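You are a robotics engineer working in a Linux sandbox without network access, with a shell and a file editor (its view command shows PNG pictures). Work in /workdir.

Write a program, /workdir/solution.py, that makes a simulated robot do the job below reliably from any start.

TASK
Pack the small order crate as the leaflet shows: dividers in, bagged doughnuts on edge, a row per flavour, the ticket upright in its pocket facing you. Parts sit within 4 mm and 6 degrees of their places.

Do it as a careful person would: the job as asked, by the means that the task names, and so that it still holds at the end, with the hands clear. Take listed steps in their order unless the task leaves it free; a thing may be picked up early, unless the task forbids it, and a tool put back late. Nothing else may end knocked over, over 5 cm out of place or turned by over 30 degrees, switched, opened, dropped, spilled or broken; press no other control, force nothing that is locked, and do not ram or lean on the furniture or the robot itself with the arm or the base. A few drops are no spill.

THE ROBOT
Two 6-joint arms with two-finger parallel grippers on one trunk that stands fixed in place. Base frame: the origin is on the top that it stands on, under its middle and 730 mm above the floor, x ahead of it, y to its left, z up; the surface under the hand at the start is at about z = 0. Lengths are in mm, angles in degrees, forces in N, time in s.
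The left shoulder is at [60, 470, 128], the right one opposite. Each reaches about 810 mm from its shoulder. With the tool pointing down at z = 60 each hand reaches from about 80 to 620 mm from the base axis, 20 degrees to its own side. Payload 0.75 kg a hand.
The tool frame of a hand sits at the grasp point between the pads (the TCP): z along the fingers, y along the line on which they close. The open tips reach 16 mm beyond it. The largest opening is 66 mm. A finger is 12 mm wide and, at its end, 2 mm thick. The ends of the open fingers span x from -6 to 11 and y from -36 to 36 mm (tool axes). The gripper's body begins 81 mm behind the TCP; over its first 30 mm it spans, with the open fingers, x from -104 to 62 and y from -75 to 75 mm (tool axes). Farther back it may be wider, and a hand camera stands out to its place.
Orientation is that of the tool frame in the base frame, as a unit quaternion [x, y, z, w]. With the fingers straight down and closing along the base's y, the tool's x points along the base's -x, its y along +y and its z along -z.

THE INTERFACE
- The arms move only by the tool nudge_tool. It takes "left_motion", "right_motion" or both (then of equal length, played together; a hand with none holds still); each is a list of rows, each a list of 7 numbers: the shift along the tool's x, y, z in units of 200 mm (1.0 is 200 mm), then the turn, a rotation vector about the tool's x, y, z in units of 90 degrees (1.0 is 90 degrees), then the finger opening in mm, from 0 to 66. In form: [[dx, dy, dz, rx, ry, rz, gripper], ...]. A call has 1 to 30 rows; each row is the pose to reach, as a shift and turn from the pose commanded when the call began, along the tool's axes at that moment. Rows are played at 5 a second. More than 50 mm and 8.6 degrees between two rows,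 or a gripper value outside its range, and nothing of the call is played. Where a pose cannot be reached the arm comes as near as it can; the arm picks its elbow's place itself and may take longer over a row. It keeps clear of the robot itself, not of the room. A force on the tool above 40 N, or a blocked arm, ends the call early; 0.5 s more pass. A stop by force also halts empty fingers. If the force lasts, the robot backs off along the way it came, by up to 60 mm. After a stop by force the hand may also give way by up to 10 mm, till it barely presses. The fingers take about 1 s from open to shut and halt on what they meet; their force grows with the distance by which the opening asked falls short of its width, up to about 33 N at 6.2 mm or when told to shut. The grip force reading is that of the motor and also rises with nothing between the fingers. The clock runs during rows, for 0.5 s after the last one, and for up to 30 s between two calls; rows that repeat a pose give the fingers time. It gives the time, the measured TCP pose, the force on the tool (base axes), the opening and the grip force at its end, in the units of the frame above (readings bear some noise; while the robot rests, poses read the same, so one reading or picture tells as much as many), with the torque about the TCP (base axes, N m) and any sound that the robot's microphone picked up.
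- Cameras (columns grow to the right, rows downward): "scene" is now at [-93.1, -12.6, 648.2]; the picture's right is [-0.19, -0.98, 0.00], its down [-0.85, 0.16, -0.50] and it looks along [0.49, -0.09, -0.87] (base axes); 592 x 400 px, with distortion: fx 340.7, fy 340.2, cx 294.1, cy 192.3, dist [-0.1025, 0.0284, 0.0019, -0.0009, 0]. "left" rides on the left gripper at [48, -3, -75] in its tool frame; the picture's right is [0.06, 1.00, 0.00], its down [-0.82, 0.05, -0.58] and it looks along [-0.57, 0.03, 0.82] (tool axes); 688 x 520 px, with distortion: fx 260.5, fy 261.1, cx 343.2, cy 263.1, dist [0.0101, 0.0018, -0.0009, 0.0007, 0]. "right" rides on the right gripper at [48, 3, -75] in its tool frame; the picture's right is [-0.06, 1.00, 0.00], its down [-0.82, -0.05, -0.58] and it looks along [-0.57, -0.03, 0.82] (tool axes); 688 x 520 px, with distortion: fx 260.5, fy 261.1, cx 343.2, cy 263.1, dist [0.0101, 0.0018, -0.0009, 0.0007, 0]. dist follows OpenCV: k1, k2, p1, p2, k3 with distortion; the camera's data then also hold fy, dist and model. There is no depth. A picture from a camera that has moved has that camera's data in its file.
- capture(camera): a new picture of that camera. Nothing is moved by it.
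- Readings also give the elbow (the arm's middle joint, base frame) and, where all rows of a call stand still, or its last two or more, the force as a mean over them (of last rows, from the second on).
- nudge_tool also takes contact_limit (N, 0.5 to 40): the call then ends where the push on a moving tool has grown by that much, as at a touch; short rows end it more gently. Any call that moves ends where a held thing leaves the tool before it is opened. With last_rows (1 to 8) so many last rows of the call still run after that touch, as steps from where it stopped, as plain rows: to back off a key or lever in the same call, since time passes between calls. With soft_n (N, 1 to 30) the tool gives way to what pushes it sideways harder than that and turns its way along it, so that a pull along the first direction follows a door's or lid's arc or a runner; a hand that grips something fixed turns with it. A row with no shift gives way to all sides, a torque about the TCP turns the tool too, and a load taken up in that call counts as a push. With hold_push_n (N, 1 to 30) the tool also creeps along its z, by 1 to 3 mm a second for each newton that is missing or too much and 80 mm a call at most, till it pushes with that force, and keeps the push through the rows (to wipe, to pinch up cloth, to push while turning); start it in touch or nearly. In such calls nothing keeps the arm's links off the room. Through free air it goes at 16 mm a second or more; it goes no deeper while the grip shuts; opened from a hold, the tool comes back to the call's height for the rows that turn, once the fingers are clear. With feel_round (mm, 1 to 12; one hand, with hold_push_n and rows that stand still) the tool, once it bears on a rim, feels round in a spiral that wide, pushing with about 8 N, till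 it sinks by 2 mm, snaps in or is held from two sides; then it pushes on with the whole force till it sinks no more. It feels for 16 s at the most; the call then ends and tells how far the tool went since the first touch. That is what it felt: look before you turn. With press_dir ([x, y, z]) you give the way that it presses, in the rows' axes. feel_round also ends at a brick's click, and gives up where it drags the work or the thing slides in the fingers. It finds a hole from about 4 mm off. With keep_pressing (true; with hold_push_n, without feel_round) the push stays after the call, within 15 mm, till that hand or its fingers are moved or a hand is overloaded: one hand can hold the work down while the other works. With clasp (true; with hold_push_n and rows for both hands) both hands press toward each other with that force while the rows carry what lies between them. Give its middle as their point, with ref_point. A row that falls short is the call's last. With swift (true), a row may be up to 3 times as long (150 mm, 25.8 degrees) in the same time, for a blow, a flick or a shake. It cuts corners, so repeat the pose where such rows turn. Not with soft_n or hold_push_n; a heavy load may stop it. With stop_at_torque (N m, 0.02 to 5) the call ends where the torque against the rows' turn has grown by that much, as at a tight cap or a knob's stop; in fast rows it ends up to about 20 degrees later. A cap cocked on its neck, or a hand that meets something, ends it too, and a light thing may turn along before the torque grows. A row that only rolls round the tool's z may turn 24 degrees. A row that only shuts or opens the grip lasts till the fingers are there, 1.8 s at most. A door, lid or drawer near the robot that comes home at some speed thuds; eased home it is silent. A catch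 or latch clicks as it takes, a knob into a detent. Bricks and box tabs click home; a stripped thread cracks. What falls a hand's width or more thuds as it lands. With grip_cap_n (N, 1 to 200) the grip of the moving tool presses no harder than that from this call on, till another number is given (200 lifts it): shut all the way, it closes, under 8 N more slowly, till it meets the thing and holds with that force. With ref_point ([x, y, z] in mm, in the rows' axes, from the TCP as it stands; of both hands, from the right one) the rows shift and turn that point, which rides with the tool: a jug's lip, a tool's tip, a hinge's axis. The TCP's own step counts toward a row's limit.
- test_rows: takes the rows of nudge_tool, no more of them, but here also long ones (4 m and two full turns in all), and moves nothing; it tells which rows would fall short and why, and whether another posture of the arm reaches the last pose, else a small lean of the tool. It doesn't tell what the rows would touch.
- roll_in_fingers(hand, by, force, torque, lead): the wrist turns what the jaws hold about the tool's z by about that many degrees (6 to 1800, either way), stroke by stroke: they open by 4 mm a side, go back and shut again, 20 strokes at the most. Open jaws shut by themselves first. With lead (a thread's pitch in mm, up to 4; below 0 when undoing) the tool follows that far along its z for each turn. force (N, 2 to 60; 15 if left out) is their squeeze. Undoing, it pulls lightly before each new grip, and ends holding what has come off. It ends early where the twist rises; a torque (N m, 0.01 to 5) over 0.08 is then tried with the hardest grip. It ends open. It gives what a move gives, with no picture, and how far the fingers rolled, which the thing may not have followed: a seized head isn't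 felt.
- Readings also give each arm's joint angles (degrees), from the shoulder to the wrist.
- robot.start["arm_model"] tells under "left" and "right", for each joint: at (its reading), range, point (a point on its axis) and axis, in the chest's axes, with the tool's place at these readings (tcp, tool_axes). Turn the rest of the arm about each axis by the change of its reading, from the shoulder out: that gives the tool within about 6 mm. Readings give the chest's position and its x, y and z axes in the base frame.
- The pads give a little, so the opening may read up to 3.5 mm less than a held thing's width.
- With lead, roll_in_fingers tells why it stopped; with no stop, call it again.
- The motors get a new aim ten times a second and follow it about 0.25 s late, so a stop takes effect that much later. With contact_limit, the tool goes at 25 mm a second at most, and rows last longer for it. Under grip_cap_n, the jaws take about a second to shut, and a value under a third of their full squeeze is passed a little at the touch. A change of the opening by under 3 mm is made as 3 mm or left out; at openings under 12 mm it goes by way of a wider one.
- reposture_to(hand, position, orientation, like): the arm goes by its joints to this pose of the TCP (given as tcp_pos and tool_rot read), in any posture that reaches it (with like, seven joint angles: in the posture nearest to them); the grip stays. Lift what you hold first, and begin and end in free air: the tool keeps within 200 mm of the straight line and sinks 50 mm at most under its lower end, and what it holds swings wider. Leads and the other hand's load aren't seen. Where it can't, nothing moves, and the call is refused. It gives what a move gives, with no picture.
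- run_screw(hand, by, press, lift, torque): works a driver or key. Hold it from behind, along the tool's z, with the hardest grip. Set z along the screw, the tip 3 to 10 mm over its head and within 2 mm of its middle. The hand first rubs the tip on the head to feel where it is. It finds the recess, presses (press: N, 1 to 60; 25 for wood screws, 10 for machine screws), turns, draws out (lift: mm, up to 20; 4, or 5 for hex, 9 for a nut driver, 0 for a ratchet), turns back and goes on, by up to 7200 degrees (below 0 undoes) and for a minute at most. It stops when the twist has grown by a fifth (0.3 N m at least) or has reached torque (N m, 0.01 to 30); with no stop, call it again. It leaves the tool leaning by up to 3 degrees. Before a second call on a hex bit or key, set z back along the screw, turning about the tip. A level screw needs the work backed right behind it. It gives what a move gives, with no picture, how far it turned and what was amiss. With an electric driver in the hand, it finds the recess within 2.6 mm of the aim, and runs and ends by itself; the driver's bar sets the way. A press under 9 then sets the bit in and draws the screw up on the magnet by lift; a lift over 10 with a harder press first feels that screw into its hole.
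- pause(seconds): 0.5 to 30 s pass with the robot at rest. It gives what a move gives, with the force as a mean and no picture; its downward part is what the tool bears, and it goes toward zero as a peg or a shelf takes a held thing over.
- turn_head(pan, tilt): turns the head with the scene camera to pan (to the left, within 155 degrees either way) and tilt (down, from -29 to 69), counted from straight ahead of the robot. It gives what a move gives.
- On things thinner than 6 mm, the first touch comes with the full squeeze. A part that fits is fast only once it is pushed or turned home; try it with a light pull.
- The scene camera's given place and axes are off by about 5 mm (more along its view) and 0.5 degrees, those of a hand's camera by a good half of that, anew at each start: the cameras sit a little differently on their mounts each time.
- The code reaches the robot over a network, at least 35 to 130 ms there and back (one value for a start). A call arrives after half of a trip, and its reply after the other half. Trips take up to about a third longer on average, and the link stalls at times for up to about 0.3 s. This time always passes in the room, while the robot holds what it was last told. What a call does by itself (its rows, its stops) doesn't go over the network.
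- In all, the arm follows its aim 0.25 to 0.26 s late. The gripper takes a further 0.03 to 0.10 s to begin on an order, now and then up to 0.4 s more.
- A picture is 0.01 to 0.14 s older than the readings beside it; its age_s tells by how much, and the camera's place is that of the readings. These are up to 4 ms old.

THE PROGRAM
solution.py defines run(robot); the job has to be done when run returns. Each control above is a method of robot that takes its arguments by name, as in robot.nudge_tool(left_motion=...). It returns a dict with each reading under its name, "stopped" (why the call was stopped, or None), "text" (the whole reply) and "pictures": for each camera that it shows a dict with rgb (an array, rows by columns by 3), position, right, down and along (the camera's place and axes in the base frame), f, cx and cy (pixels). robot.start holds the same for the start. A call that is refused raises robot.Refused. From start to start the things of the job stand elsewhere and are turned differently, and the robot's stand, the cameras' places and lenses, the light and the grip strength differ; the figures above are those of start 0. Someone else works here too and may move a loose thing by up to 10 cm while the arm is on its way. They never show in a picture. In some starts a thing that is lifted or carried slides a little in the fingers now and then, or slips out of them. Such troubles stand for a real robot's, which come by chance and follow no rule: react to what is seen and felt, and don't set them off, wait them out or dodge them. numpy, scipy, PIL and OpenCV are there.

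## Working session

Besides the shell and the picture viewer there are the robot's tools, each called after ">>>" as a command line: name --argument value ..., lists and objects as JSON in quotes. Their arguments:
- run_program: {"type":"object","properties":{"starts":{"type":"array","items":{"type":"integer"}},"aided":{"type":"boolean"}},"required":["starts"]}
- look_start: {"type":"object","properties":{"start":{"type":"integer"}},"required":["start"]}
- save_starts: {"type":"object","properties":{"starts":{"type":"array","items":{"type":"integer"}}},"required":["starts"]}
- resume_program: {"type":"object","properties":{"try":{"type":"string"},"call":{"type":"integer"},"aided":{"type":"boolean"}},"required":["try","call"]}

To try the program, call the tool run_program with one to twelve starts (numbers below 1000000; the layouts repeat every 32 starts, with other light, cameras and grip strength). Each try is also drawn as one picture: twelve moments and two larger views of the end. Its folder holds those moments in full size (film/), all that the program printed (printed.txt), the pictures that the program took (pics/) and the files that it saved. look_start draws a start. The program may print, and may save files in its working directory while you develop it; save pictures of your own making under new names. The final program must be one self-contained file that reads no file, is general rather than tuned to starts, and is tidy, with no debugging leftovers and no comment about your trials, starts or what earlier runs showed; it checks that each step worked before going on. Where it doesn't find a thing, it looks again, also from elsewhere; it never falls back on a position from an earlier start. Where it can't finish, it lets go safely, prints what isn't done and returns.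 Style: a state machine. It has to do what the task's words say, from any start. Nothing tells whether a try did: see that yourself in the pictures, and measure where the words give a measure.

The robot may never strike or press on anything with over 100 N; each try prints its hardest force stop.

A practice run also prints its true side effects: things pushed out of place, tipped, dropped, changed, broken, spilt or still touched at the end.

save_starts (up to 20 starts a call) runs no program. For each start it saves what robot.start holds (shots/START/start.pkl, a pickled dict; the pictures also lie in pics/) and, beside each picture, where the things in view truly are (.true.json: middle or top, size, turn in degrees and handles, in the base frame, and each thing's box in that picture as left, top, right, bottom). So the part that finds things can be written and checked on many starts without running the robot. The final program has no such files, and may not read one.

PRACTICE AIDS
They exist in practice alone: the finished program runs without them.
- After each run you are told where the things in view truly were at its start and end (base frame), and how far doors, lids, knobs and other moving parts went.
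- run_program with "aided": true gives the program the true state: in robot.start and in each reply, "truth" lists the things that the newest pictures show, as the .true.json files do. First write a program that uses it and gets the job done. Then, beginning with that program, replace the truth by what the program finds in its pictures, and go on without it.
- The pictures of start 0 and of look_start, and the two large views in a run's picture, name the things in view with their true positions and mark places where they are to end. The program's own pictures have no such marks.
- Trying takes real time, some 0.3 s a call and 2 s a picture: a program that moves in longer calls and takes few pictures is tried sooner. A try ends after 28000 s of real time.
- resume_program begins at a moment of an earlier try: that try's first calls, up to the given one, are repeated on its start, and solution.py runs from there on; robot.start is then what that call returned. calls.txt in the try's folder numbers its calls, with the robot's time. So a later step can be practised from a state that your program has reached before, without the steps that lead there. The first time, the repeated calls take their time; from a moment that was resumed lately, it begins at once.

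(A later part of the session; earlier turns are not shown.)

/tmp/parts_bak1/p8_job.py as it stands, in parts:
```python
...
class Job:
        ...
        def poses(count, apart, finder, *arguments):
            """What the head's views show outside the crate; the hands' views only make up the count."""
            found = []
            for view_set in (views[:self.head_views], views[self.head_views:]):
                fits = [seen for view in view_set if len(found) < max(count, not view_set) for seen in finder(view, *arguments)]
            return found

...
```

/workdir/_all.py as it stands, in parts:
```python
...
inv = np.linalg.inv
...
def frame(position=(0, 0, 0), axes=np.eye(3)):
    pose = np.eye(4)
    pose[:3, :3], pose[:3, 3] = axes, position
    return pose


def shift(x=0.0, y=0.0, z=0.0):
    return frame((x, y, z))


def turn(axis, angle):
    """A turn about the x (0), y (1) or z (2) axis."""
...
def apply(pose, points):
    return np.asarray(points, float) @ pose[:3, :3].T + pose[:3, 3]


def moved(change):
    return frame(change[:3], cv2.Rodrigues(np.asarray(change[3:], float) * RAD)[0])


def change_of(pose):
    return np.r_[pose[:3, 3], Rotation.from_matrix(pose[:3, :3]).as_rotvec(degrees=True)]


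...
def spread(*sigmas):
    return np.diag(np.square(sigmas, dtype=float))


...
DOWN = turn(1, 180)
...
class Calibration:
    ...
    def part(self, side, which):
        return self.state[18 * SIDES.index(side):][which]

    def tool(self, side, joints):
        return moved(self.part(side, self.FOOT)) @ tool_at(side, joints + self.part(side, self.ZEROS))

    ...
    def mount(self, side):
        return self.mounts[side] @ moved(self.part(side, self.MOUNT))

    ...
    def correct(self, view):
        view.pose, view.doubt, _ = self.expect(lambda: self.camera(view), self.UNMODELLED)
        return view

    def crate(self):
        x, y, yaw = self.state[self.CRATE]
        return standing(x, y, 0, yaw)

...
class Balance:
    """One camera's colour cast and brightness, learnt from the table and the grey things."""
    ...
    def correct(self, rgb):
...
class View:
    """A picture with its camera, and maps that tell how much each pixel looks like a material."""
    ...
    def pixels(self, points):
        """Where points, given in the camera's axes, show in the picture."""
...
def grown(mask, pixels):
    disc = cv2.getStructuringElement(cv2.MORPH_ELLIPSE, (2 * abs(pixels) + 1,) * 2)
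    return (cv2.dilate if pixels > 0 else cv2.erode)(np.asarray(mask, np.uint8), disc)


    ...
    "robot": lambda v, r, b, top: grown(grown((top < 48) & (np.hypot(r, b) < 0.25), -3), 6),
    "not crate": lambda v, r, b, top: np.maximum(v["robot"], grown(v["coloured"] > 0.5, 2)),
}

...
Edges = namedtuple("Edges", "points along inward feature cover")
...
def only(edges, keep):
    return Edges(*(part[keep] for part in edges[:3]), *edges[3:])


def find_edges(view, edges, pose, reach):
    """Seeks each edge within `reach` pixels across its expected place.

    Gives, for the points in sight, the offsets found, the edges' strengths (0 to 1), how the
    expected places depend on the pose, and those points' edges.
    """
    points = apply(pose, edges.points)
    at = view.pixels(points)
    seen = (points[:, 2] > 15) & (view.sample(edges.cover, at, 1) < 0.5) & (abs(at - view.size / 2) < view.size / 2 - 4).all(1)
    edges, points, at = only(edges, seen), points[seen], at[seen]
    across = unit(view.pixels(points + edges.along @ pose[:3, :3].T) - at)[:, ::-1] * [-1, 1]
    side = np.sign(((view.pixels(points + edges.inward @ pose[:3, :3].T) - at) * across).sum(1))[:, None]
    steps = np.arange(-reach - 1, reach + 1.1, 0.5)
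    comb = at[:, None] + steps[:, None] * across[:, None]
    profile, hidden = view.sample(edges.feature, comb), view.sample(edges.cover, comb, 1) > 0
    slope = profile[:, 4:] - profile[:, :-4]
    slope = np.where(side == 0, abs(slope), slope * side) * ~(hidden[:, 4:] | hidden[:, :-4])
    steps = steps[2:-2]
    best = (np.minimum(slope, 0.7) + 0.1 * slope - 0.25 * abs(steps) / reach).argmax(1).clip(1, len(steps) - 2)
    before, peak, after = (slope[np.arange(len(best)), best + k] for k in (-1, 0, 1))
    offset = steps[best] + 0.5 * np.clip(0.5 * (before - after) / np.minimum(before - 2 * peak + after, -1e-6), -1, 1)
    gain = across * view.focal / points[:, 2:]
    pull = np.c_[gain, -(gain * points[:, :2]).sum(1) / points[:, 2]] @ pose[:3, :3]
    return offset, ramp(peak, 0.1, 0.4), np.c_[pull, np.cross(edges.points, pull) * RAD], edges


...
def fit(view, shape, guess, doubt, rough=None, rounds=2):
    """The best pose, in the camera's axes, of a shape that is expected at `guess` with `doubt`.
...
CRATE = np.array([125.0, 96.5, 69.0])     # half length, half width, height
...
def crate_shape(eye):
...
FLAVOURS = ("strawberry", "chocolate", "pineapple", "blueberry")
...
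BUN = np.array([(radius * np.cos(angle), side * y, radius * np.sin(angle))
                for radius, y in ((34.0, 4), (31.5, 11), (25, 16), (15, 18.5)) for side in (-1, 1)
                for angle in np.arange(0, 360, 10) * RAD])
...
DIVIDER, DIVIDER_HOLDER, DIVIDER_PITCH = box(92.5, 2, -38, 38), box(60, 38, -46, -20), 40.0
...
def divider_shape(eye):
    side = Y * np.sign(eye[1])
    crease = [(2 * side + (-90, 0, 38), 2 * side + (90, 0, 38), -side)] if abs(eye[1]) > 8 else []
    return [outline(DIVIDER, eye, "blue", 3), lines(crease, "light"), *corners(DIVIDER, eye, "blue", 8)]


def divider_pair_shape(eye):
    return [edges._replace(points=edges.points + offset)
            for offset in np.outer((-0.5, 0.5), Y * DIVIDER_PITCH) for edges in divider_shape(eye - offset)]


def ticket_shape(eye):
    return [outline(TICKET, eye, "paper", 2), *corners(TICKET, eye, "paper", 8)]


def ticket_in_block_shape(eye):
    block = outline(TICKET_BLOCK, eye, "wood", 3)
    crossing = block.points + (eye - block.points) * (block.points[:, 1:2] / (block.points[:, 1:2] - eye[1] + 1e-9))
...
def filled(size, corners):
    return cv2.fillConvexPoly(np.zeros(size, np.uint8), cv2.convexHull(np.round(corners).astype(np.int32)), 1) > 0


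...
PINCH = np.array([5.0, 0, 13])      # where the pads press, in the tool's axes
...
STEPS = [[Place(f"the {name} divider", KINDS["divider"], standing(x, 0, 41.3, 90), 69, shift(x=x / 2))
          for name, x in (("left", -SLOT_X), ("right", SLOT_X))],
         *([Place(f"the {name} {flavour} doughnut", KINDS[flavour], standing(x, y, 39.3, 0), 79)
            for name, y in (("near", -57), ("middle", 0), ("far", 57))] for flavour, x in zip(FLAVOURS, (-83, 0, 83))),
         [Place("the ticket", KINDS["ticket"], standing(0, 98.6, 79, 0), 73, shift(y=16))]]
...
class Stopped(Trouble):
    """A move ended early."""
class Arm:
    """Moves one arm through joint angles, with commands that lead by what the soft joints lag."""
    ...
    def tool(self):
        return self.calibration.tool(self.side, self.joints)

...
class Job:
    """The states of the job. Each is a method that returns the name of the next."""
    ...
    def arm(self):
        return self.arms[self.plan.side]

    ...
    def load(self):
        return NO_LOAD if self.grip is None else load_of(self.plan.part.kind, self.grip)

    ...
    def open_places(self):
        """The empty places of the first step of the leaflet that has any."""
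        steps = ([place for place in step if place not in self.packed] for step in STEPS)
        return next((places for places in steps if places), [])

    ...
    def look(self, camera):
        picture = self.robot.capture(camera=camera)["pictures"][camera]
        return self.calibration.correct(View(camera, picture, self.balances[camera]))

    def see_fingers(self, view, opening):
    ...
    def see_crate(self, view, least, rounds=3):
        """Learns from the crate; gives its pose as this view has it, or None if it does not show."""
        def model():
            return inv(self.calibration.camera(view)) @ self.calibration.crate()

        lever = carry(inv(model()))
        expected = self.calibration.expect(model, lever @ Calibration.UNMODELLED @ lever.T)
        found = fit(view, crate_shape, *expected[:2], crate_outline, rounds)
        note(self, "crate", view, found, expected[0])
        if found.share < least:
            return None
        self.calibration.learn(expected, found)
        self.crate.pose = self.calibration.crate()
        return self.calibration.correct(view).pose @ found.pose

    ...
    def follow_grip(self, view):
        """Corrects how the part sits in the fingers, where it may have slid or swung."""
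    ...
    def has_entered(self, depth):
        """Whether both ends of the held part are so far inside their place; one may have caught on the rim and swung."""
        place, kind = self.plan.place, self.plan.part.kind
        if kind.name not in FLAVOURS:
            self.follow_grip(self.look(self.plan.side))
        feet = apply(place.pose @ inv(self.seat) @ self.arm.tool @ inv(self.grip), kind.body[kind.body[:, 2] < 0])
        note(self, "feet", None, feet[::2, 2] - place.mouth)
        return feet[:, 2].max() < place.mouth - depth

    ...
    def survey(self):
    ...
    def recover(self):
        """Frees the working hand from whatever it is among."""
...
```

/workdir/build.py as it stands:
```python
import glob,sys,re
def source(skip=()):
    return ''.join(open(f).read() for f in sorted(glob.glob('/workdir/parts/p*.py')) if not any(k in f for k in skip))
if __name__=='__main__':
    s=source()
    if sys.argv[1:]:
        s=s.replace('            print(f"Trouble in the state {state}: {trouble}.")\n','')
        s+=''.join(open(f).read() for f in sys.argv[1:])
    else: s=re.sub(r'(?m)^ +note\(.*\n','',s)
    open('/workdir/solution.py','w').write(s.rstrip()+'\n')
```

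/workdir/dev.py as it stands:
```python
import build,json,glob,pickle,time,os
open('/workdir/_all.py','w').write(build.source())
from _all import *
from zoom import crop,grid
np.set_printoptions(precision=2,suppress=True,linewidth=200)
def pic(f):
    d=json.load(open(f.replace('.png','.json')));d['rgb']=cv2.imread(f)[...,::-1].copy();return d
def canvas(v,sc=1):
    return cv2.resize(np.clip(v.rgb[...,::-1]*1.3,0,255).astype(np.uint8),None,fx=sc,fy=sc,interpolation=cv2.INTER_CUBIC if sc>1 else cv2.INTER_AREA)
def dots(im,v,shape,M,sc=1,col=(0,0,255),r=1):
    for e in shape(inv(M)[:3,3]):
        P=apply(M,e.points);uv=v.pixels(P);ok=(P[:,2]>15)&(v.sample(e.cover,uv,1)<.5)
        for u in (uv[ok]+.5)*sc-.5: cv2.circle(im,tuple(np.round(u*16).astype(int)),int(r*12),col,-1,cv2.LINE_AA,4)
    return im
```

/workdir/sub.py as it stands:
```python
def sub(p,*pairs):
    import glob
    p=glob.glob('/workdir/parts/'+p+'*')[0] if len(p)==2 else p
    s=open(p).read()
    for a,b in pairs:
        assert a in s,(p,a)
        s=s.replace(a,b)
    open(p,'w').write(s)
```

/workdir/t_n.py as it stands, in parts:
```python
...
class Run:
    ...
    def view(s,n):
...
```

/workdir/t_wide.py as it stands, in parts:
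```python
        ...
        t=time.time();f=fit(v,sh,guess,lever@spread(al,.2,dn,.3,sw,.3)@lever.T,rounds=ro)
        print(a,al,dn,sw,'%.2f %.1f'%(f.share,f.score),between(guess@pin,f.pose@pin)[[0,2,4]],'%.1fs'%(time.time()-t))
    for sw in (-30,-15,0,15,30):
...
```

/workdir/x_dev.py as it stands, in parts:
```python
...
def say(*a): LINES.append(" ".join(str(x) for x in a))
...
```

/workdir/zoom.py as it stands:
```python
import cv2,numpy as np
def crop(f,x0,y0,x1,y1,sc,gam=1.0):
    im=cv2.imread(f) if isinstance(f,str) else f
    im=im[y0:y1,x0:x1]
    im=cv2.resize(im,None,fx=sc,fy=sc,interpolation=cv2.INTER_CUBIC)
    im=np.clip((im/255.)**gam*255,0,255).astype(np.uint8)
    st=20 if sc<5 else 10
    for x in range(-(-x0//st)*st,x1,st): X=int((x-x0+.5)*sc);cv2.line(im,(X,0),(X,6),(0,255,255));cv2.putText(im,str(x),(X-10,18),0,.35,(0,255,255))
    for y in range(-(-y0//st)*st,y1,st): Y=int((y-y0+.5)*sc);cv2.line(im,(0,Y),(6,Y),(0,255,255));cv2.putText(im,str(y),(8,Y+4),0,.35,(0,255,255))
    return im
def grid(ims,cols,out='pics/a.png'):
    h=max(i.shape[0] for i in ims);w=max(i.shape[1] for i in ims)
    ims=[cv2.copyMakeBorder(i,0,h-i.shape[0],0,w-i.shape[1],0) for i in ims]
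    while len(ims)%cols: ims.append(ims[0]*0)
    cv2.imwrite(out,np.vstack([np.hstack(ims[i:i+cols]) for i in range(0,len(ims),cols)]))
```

```bash
cd /workdir && export OMP_NUM_THREADS=1 OPENBLAS_NUM_THREADS=1 && grep -E "^\[(22[0-9]|23[0-9]|24[01])\]" runs/028_start51/notes.txt | cut -c1-150; cat > t_51.py <<'EOF'
from dev import *
d='runs/027_start51/pics/'
side='left';b=Balance()
for f in sorted(glob.glob(d+f'0*{side}.png')): b.correct(pic(f)['rgb'])
v=View(side,pic(d+f'272_{side}.png'),b)
P=moved([331.34,-62.23,-2.07,2.38,0.07,-91.47])
R=[]
for dx in range(-12,13,3):
  for yaw in (0,1.2):
    g=inv(v.pose)@P@shift(dx)@turn(2,yaw)
    c=fit(v,crate_shape,g,spread(1.5,1.5,1.5,.3,.3,.6),crate_outline,3)
    print(dx,yaw,'%.2f %.1f'%(c.share,c.score),change_of(v.pose@c.pose),inv(c.pose)[:3,3]);R.append(c)
c=max(R,key=lambda c:c.score)
im=canvas(v,2);dots(im,v,crate_shape,c.pose,2,(255,0,255),1.5);grid([im],1)
EOF
python t_51.py
```

```text
[221] part 0.55 score 0.46 [-0.3 -0.   0.   0.   0.  -0.9] true-err [-0.4  1.9  0.  -0.6] tilt 0
[226] grasp 40.9
[231] crate left 0.57 [ 0.7  0.6  0.3  0.  -0.  -0.1]
[231] held 0.82 [0. 0. 0.] slid +1.4 [0.1 0.2 0.5] true-err [-1.1 -0.6  1.1  0.1] tilt 0
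[234] hover [ 1.1  0.  -1.5  0.1 -0.4  0. ]
[235] feet [-13.2 -13.3]
[235] entered True [ 0.2  0.3 62.5  0.1  0.1  0.1] w 40.9
[236] seated True [-0.5  0.1  1.4  0.1  0.2  0.2] w 40.9
[241] crate left 0.80 [ 1.1  0.4  0.2  0.  -0.   0.1]
[241] check the near chocolate doughnut 0.38 score 0.27 [-0.5 -0.4 -0.9] true-err [ 2.2  0.6 -0.5  0. ] tilt 0
[241] plan pineapple [ 456.5 -251.3] right lean 0 True cost 0.0 the middle pineapple doughnut true-err [  6.6   3.8   0.  -10.9] tilt 0
-12 0 0.45 36.5 [334.26 -50.56  -1.15   2.28   0.03 -90.71] [-59.01 -61.79 224.3 ]
-12 1.2 0.50 44.6 [334.16 -50.04  -1.27   2.29   0.02 -90.07] [-59.2  -60.98 224.44]
-9 0 0.46 38.1 [334.21 -53.93  -1.25   2.25   0.03 -90.69] [-62.32 -61.83 224.31]
-9 1.2 0.48 40.8 [334.13 -53.52  -1.37   2.28   0.02 -90.09] [-62.63 -61.01 224.45]
-6 0 0.44 32.9 [334.1  -56.78  -1.15   2.26   0.04 -90.85] [-65.02 -61.91 224.14]
-6 1.2 0.55 53.5 [334.1  -56.48  -1.36   2.27   0.05 -90.03] [-65.72 -61.   224.32]
-3 0 0.44 33.2 [334.16 -59.03  -1.58   2.34   0.06 -90.86] [-67.53 -61.89 224.47]
-3 1.2 0.52 46.0 [334.11 -59.35  -1.52   2.29   0.02 -90.14] [-68.46 -61.03 224.43]
0 0 0.44 32.0 [334.08 -62.28  -1.49   2.28   0.02 -90.79] [-70.61 -61.82 224.35]
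0 1.2 0.58 55.9 [334.13 -62.07  -1.57   2.3    0.02 -90.09] [-71.24 -60.97 224.43]
3 0 0.51 43.2 [334.1  -65.23  -1.48   2.25  -0.   -90.67] [-73.57 -61.74 224.31]
3 1.2 0.56 54.1 [334.11 -65.23  -1.61   2.26  -0.01 -90.15] [-74.18 -61.06 224.43]
6 0 0.43 30.5 [334.   -68.23  -1.59   2.29   0.02 -90.82] [-76.55 -61.84 224.3 ]
6 1.2 0.55 50.6 [334.12 -67.92  -1.76   2.28   0.02 -90.07] [-77.08 -60.98 224.47]
9 0 0.37 20.3 [333.84 -71.23  -1.89   2.29   0.06 -90.99] [-79.47 -62.04 224.47]
9 1.2 0.54 50.9 [334.07 -71.68  -1.72   2.27   0.04 -90.12] [-80.8  -61.09 224.29]
12 0 0.41 26.5 [333.85 -74.43  -1.75   2.3    0.06 -90.98] [-82.7  -62.07 224.23]
12 1.2 0.49 40.6 [334.06 -74.33  -1.87   2.28   0.03 -90.18] [-83.37 -61.1  224.4 ]
```

View /workdir/pics/a.png

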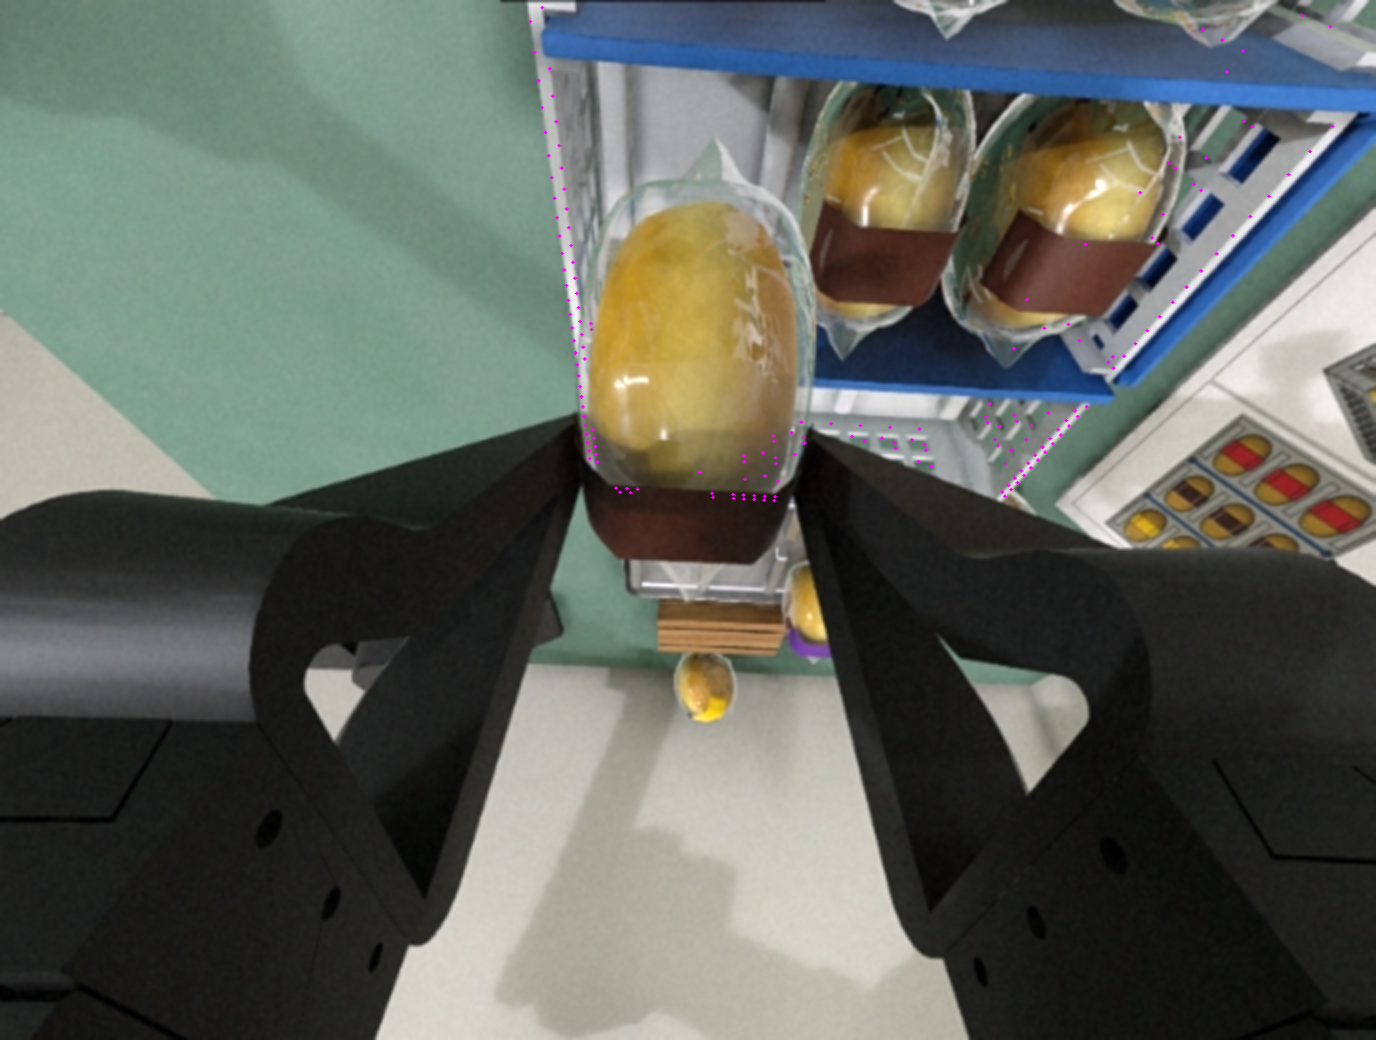

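```bash
cd /workdir; ls runs/027_start48/pics | grep png | tr '\n' ' '; grep -n -E "turn_head|reposture" runs/027_start48/calls.txt | tr '\n' ';'
```

```text
000_left.png 000_right.png 000_scene.png 009_scene.png 011_scene.png 013_scene.png 016_right.png 018_right.png 021_right.png 028_left.png 031_left.png 034_left.png 038_right.png 042_right.png 053_right.png 059_right.png 066_right.png 069_right.png 072_right.png 084_right.png 090_right.png 097_right.png 103_left.png 107_left.png 113_left.png 119_left.png 135_left.png 137_left.png 141_left.png 147_left.png 152_left.png 165_left.png 170_right.png 173_right.png 180_right.png 184_right.png 195_right.png 200_left.png 203_left.png 209_left.png 214_left.png 226_left.png 230_right.png 233_right.png 240_right.png 244_right.png 255_right.png 260_left.png 264_left.png 270_left.png 274_left.png 285_left.png 288_right.png 296_scene.png 298_scene.png 300_scene.png 302_right.png 305_right.png 312_right.png 317_right.png 328_right.png 330_right.png 333_right.png 339_right.png 344_right.png 356_right.png 358_right.png 361_right.png 368_right.png 372_right.png 382_right.png 386_left.png 389_left.png 395_left.png 400_left.png 413_left.png 416_left.png 419_left.png 430_left.png 443_left.png 451_left.png 459_left.png 462_right.png 464_right.png 1:1 0.8 s reposture_to;4:4 11.3 s reposture_to;6:6 16.8 s turn_head;8:8 18.6 s turn_head;10:10 20.8 s turn_head;254:254 520.8 s reposture_to;257:257 527.3 s turn_head;259:259 529.1 s turn_head;261:261 531.3 s turn_head;390:390 784.6 s reposture_to;392:392 787.8 s reposture_to;394:394 790.8 s reposture_to;
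```

```bash
cd /workdir && sed -n 244,258p runs/027_start48/calls.txt; sed -n 384,398p runs/027_start48/calls.txt; python - <<'EOF'
import cv2,numpy as np,json
d='runs/027_start48/pics/'
fs=('288_right.png','296_scene.png','302_right.png','305_right.png','430_left.png','443_left.png')
ims=[cv2.resize(cv2.imread(d+f),(688,520)) for f in fs]
for f in fs: print(f,json.load(open(d+f.replace('png','json')))['position'])
cv2.imwrite('pics/a.png',np.vstack([np.hstack(ims[:3]),np.hstack(ims[3:])]))
EOF
grep -E "plan|TROUBLE" runs/028_start48/notes.txt | cut -c1-150
```

```text
244 501.6 s nudge_tool
245 502.9 s nudge_tool
246 505.1 s nudge_tool
247 506.8 s nudge_tool
248 506.9 s capture
249 514.1 s nudge_tool
250 518.1 s nudge_tool
251 518.3 s capture
252 518.6 s test_rows
253 519.9 s nudge_tool
254 520.8 s reposture_to
255 521.6 s nudge_tool
256 525.7 s nudge_tool
257 527.3 s turn_head
258 527.4 s capture
384 775.9 s nudge_tool
385 776.0 s capture
386 776.7 s test_rows
387 779.4 s nudge_tool
388 781.0 s nudge_tool
389 783.7 s nudge_tool
390 784.6 s reposture_to
391 786.9 s nudge_tool
392 787.8 s reposture_to
393 790.0 s nudge_tool
394 790.8 s reposture_to
395 791.6 s nudge_tool
396 793.5 s nudge_tool
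397 795.6 s nudge_tool
398 795.7 s capture
288_right.png [207.3, -440.7, 258.9]
296_scene.png [-91.6, -0.1, 648.4]
302_right.png [252.9, -543.0, 229.0]
305_right.png [238.6, -544.0, 167.1]
430_left.png [442.5, 57.5, 215.9]
443_left.png [440.6, 59.2, 221.2]
[26] plan divider [ 425.2 -414.9] right lean 0 True cost 0.1 the right divider true-err [0.2 2.1 0.  0.1] tilt 0
[52] plan divider [ 426.6 -454.9] right lean 0 True cost 0.1 the left divider true-err [-0.3  2.1  0.   0.1] tilt 0
[78] plan strawberry [142.5  20.9] left lean 0 True cost 0.0 the middle strawberry doughnut true-err [ 3.5  1.8  0.  -3.4] tilt 0
[109] plan strawberry [490.4 234.8] left lean 0 True cost 0.0 the far strawberry doughnut true-err [-3.3  1.2  0.  -3.5] tilt 0
[134] plan strawberry [ 143.9 -159. ] right lean 10 True cost 0.1 the near strawberry doughnut true-err [1.1 5.7 0.  0.6] tilt 0
[163] plan chocolate [468.6 341.2] left lean 10 True cost 0.1 the middle chocolate doughnut true-err [ 4.6  4.7  0.  20.8] tilt 0
[167] plan chocolate [469.1 345.1] left lean 10 True cost 0.1 the middle chocolate doughnut true-err [7.5 2.  0.  7.8] tilt 0
[195] plan chocolate [388.2 183.5] left lean 10 True cost 0.1 the near chocolate doughnut true-err [-1.5 -3.2  0.   9.1] tilt 0
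[220] plan chocolate [274.5 -34.4] right lean 0 True cost 0.0 the near chocolate doughnut true-err [-1.7 -2.5 -0.5 -0. ] tilt 0
[247] plan chocolate [ 225.9 -459.2] right lean 10 True cost 0.1 the far chocolate doughnut true-err [ 4.6 -5.3  0.   6.7] tilt 0
[274] plan pineapple [180.5 -87.2] right lean 0 True cost 0.0 the far pineapple doughnut true-err [ 3.4 -1.4  0.   0.2] tilt 0
[301] plan pineapple [ 157.2 -246.2] right lean 10 True cost 0.1 the middle pineapple doughnut true-err [ 1.2  7.7  0.  -3.6] tilt 0
[331] plan pineapple [178.3 240.3] left lean 30 True cost 0.9 the near pineapple doughnut true-err [-4.9 -0.5  0.  -2.5] tilt 0
[360] plan ticket [312.4 410.7] left lean 25 True cost 0.5 the ticket true-err [-5.3  2.3  0.   2.5] tilt 0
```

View /workdir/pics/a.png

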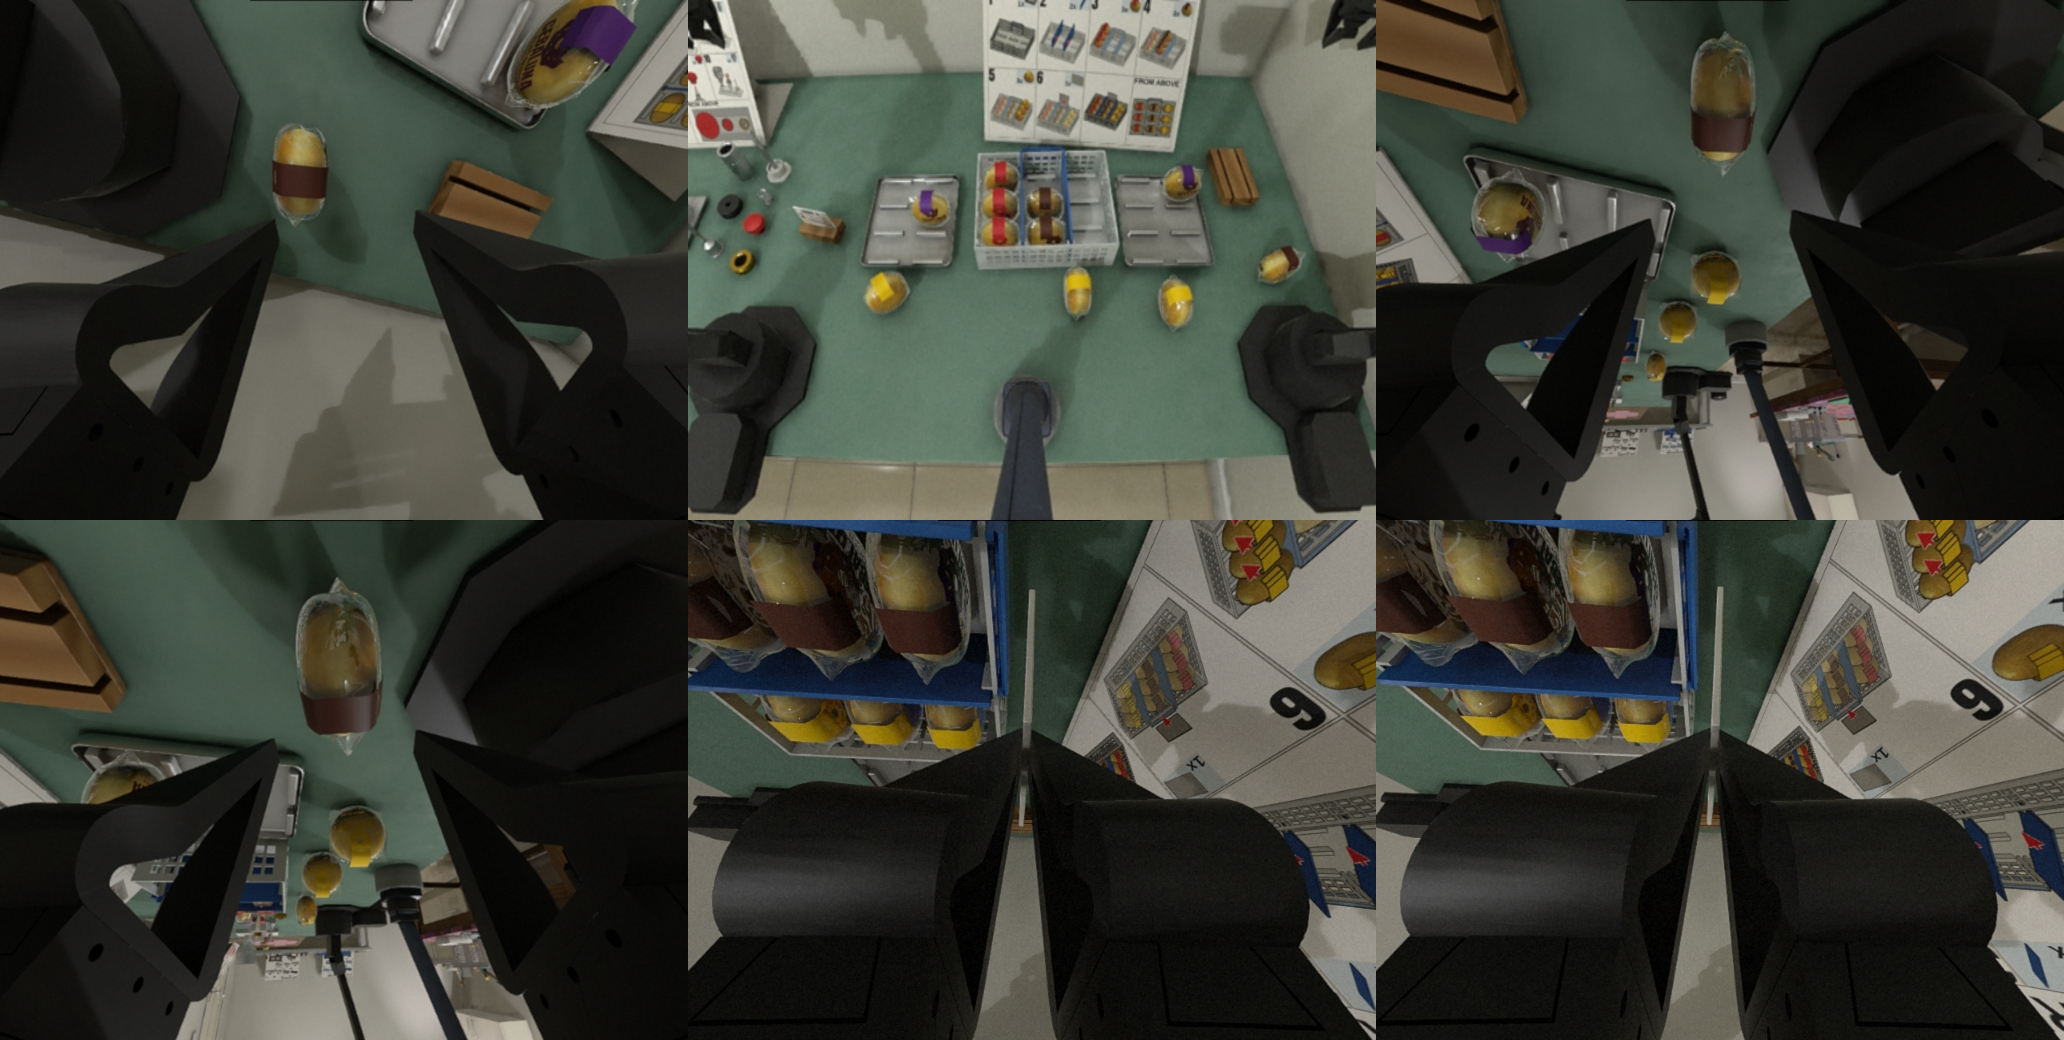

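```bash
cd /workdir && python - <<'EOF'
from sub import sub
sub('p3',('''    "not crate": lambda v, r, b, top: np.maximum(v["robot"], grown(v["coloured"] > 0.5, 2)),
''','''    "hand": lambda v, r, b, top: v["robot"],
    "not crate": lambda v, r, b, top: np.maximum(v["hand"], grown(v["coloured"] > 0.5, 2)),
'''),('''def find_edges(''','''def placed(shape, pose):
    """A shape in the axes in which its pose is given."""
    axes = pose[:3, :3].T
    return lambda eye: [Edges(apply(pose, edges.points), edges.along @ axes, edges.inward @ axes, *edges[3:])
                        for edges in shape(apply(inv(pose), eye))]


def find_edges('''))
sub('p4',('''def divider_pair_shape(eye):
    return [edges._replace(points=edges.points + offset)
            for offset in np.outer((-0.5, 0.5), Y * DIVIDER_PITCH) for edges in divider_shape(eye - offset)]
''','''def divider_pair_shape(eye):
    return [edges for side in (-1, 1) for edges in placed(divider_shape, shift(y=side * DIVIDER_PITCH / 2))(eye)]


def divided_crate_shape(dividers):
    """The crate with the upper edges of dividers at these poses, which show even when it is full."""
    def shape(eye):
        tops = [edges for pose in dividers for edges in placed(divider_shape, pose)(eye)[:2]]
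        return crate_shape(eye) + [only(edges, edges.points[:, 2] > CRATE[2] + 9)._replace(cover="hand") for edges in tops]
    return shape
'''))
sub('p8',('''        picture = self.robot.capture(camera=camera)["pictures"][camera]
        return self.calibration.correct(View(camera, picture, self.balances[camera]))
''','''        view = View(camera, self.robot.capture(camera=camera)["pictures"][camera], self.balances[camera])
        if self.grip is not None and camera == self.plan.side and self.plan.part.kind.name in FLAVOURS:
            bag = view.pixels(apply(inv(self.grip @ self.calibration.mount(camera)), 1.15 * BUN))
            view.maps["hand"] = np.maximum(view["robot"], filled(view.rgb.shape[:2], bag))
        return self.calibration.correct(view)
'''),('''        found = fit(view, crate_shape, *expected[:2], crate_outline, rounds)
''','''        dividers = [place.pose for place in STEPS[0] if place in self.packed and place is not self.plan.place]
        found = fit(view, divided_crate_shape(dividers), *expected[:2], crate_outline, rounds)
'''),('''        if kind.name not in FLAVOURS:
            self.follow_grip(self.look(self.plan.side))
''','''        self.follow_grip(self.look(self.plan.side))
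'''))
EOF
export OMP_NUM_THREADS=1 OPENBLAS_NUM_THREADS=1 && cat > t_51.py <<'EOF'
from dev import *
d='runs/027_start51/pics/'
side='left';b=Balance()
for f in sorted(glob.glob(d+f'0*{side}.png')): b.correct(pic(f)['rgb'])
v=View(side,pic(d+f'272_{side}.png'),b)
M=frame([48,-3,-75],Rotation.from_matrix(np.array([[0.06,1,0],[-.82,.05,-.58],[-.57,.03,.82]]).T).as_matrix())
G=shift(0,0,18)@turn(1,-20)@DOWN@frame(-PINCH)
v.maps['hand']=np.maximum(v['robot'],filled(v.rgb.shape[:2],v.pixels(apply(inv(G@M)@shift(4),1.15*BUN))))
P=moved([331.34,-62.23,-2.07,2.38,0.07,-91.47])
R=[];S=divided_crate_shape([p.pose for p in STEPS[0]])
for dx in range(-12,13,3):
  for yaw in (1.2,):
    g=inv(v.pose)@P@shift(dx)@turn(2,yaw)
    c=fit(v,S,g,spread(1.5,1.5,1.5,.3,.3,.6),crate_outline,3)
    print(dx,yaw,'%.2f %.1f'%(c.share,c.score),change_of(v.pose@c.pose),inv(c.pose)[:3,3]);R.append(c)
c=max(R,key=lambda c:c.score)
im=canvas(v,1.5);dots(im,v,S,c.pose,1.5,(255,0,255),1.5);grid([im],1)
EOF
python t_51.py
```

```text
-12 1.2 0.42 32.0 [334.16 -50.    -1.29   2.31   0.03 -90.01] [-59.3  -60.9  224.44]
-9 1.2 0.37 22.9 [334.16 -53.61  -1.39   2.3    0.04 -90.02] [-62.92 -60.95 224.43]
-6 1.2 0.38 27.8 [334.16 -56.18  -1.46   2.3    0.03 -90.01] [-65.47 -60.93 224.45]
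-3 1.2 0.33 16.8 [334.12 -59.16  -1.56   2.27   0.01 -90.04] [-68.3  -60.95 224.5 ]
0 1.2 0.38 33.9 [332.21 -63.99   0.28   2.41  -0.06 -90.16] [-73.09 -58.71 222.59]
3 1.2 0.64 105.2 [334.19 -66.4   -1.79   2.39   0.14 -89.88] [-76.36 -60.83 224.33]
6 1.2 0.65 108.3 [334.16 -66.73  -2.09   2.31   0.02 -89.91] [-76.15 -60.74 224.81]
9 1.2 0.36 26.6 [334.12 -71.1   -1.84   2.28  -0.01 -90.15] [-80.09 -61.01 224.51]
12 1.2 0.29 7.7 [334.07 -74.44  -1.88   2.28   0.03 -90.15] [-83.54 -61.08 224.4 ]
```

View /workdir/pics/a.png

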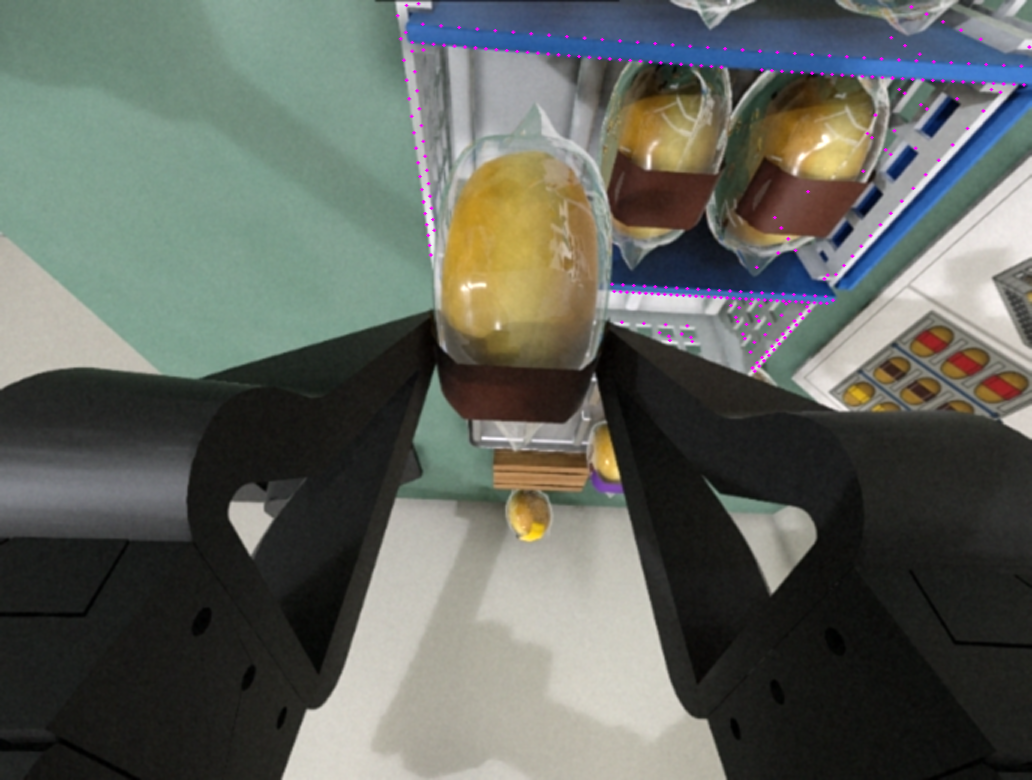

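```bash
cd /workdir && python - <<'EOF'
from sub import sub
sub('p4',('''def divided_crate_shape(dividers):
    """The crate with the upper edges of dividers at these poses, which show even when it is full."""
    def shape(eye):
        tops = [edges for pose in dividers for edges in placed(divider_shape, pose)(eye)[:2]]
        return crate_shape(eye) + [only(edges, edges.points[:, 2] > CRATE[2] + 9)._replace(cover="hand") for edges in tops]
    return shape
''','''def divided(crate, dividers):
    """A shape of the crate with the tops of dividers at these poses, which show even when it is full."""
    def shape(eye):
        cards = [edges for pose in dividers for edges in placed(divider_shape, pose)(eye)[:2]]
        return crate(eye) + [only(edges, edges.points[:, 2] > CRATE[2] + 9)._replace(cover="hand") for edges in cards]
    return shape
'''))
sub('p8',('fit(view, divided_crate_shape(dividers), *expected[:2], crate_outline, rounds)','fit(view, divided(crate_shape, dividers), *expected[:2], divided(crate_outline, dividers), rounds)'))
EOF
cat > x_drop.py <<'EOF'
# ---- fault injection: the fingers let go during a carry
RND = np.random.default_rng(int(time.time()))
_send = Arm.send
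def send(s, poses, **o):
    if getattr(s, "drop", None) is not None and s.opening == 0 and len(poses) > 3 and not o and s.tool[2, 3] > 70:
        if s.drop >= 1: s.drop -= 1; return _send(s, poses, **o)
        k = int(s.drop * (len(poses) - 1)) + 1; s.drop = None
        if k > 2: _send(s, poses[:k - 2])
        part = (poses[max(k - 2, 0):k + 3] + [poses[-1]] * 5)[:5]
        rows = s.rows(part)
        for r in rows[2:]: r[6] = 60
        try: s.reply = s.robot.nudge_tool(**{s.side + "_motion": rows})
        except s.robot.Refused: s.reply = s.robot.nudge_tool(**{s.side + "_motion": [[0] * 6 + [60]]})
        s.reply = s.robot.nudge_tool(**{s.side + "_motion": [[0] * 6 + [0]]})
        s.command = None
        say("DROPPED at", s.tool[:3, 3])
        raise Stopped("dropped on purpose")
    return _send(s, poses, **o)
Arm.send = send
EOF
cat > x_drop1.py <<'EOF'
def _run(robot):
    job, st = Job(robot), "start"
    def until(st, *ends):
        while st not in ends: st = getattr(job, st)()
        return st
    until(st, "choose")
    n = 0
    while len(job.packed) < 11 and n < 22:
        n += 1
        try:
            st = until("choose", "approach")
        except Trouble as t:
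            job.packed.append(job.open_places()[0]); continue
        drop = job.plan.part.kind.name in FLAVOURS and job.plan.place and RND.random() < 0.75
        job.arm.drop = RND.uniform(0.2, 2) if drop else None
        try: until(st, "choose")
        except Trouble as t:
            job.arm.drop = None; name = job.plan.part.kind.name; job.recover(); job.survey()
            for _ in (0, 1):
                robot.turn_head(pan=0, tilt=60); job.look("scene")
                print(job.robot.n, str(t)[:20], name, [(t["centre"], t["yaw"], t["tilt"]) for t in robot.truth if name in t["name"] and (t["tilt"] > 3 or t["centre"][2] > 42)]); break
        job.arm.drop = None
EOF
python build.py x_dev.py x_drop.py x_drop1.py
```

```text
(no output)
```

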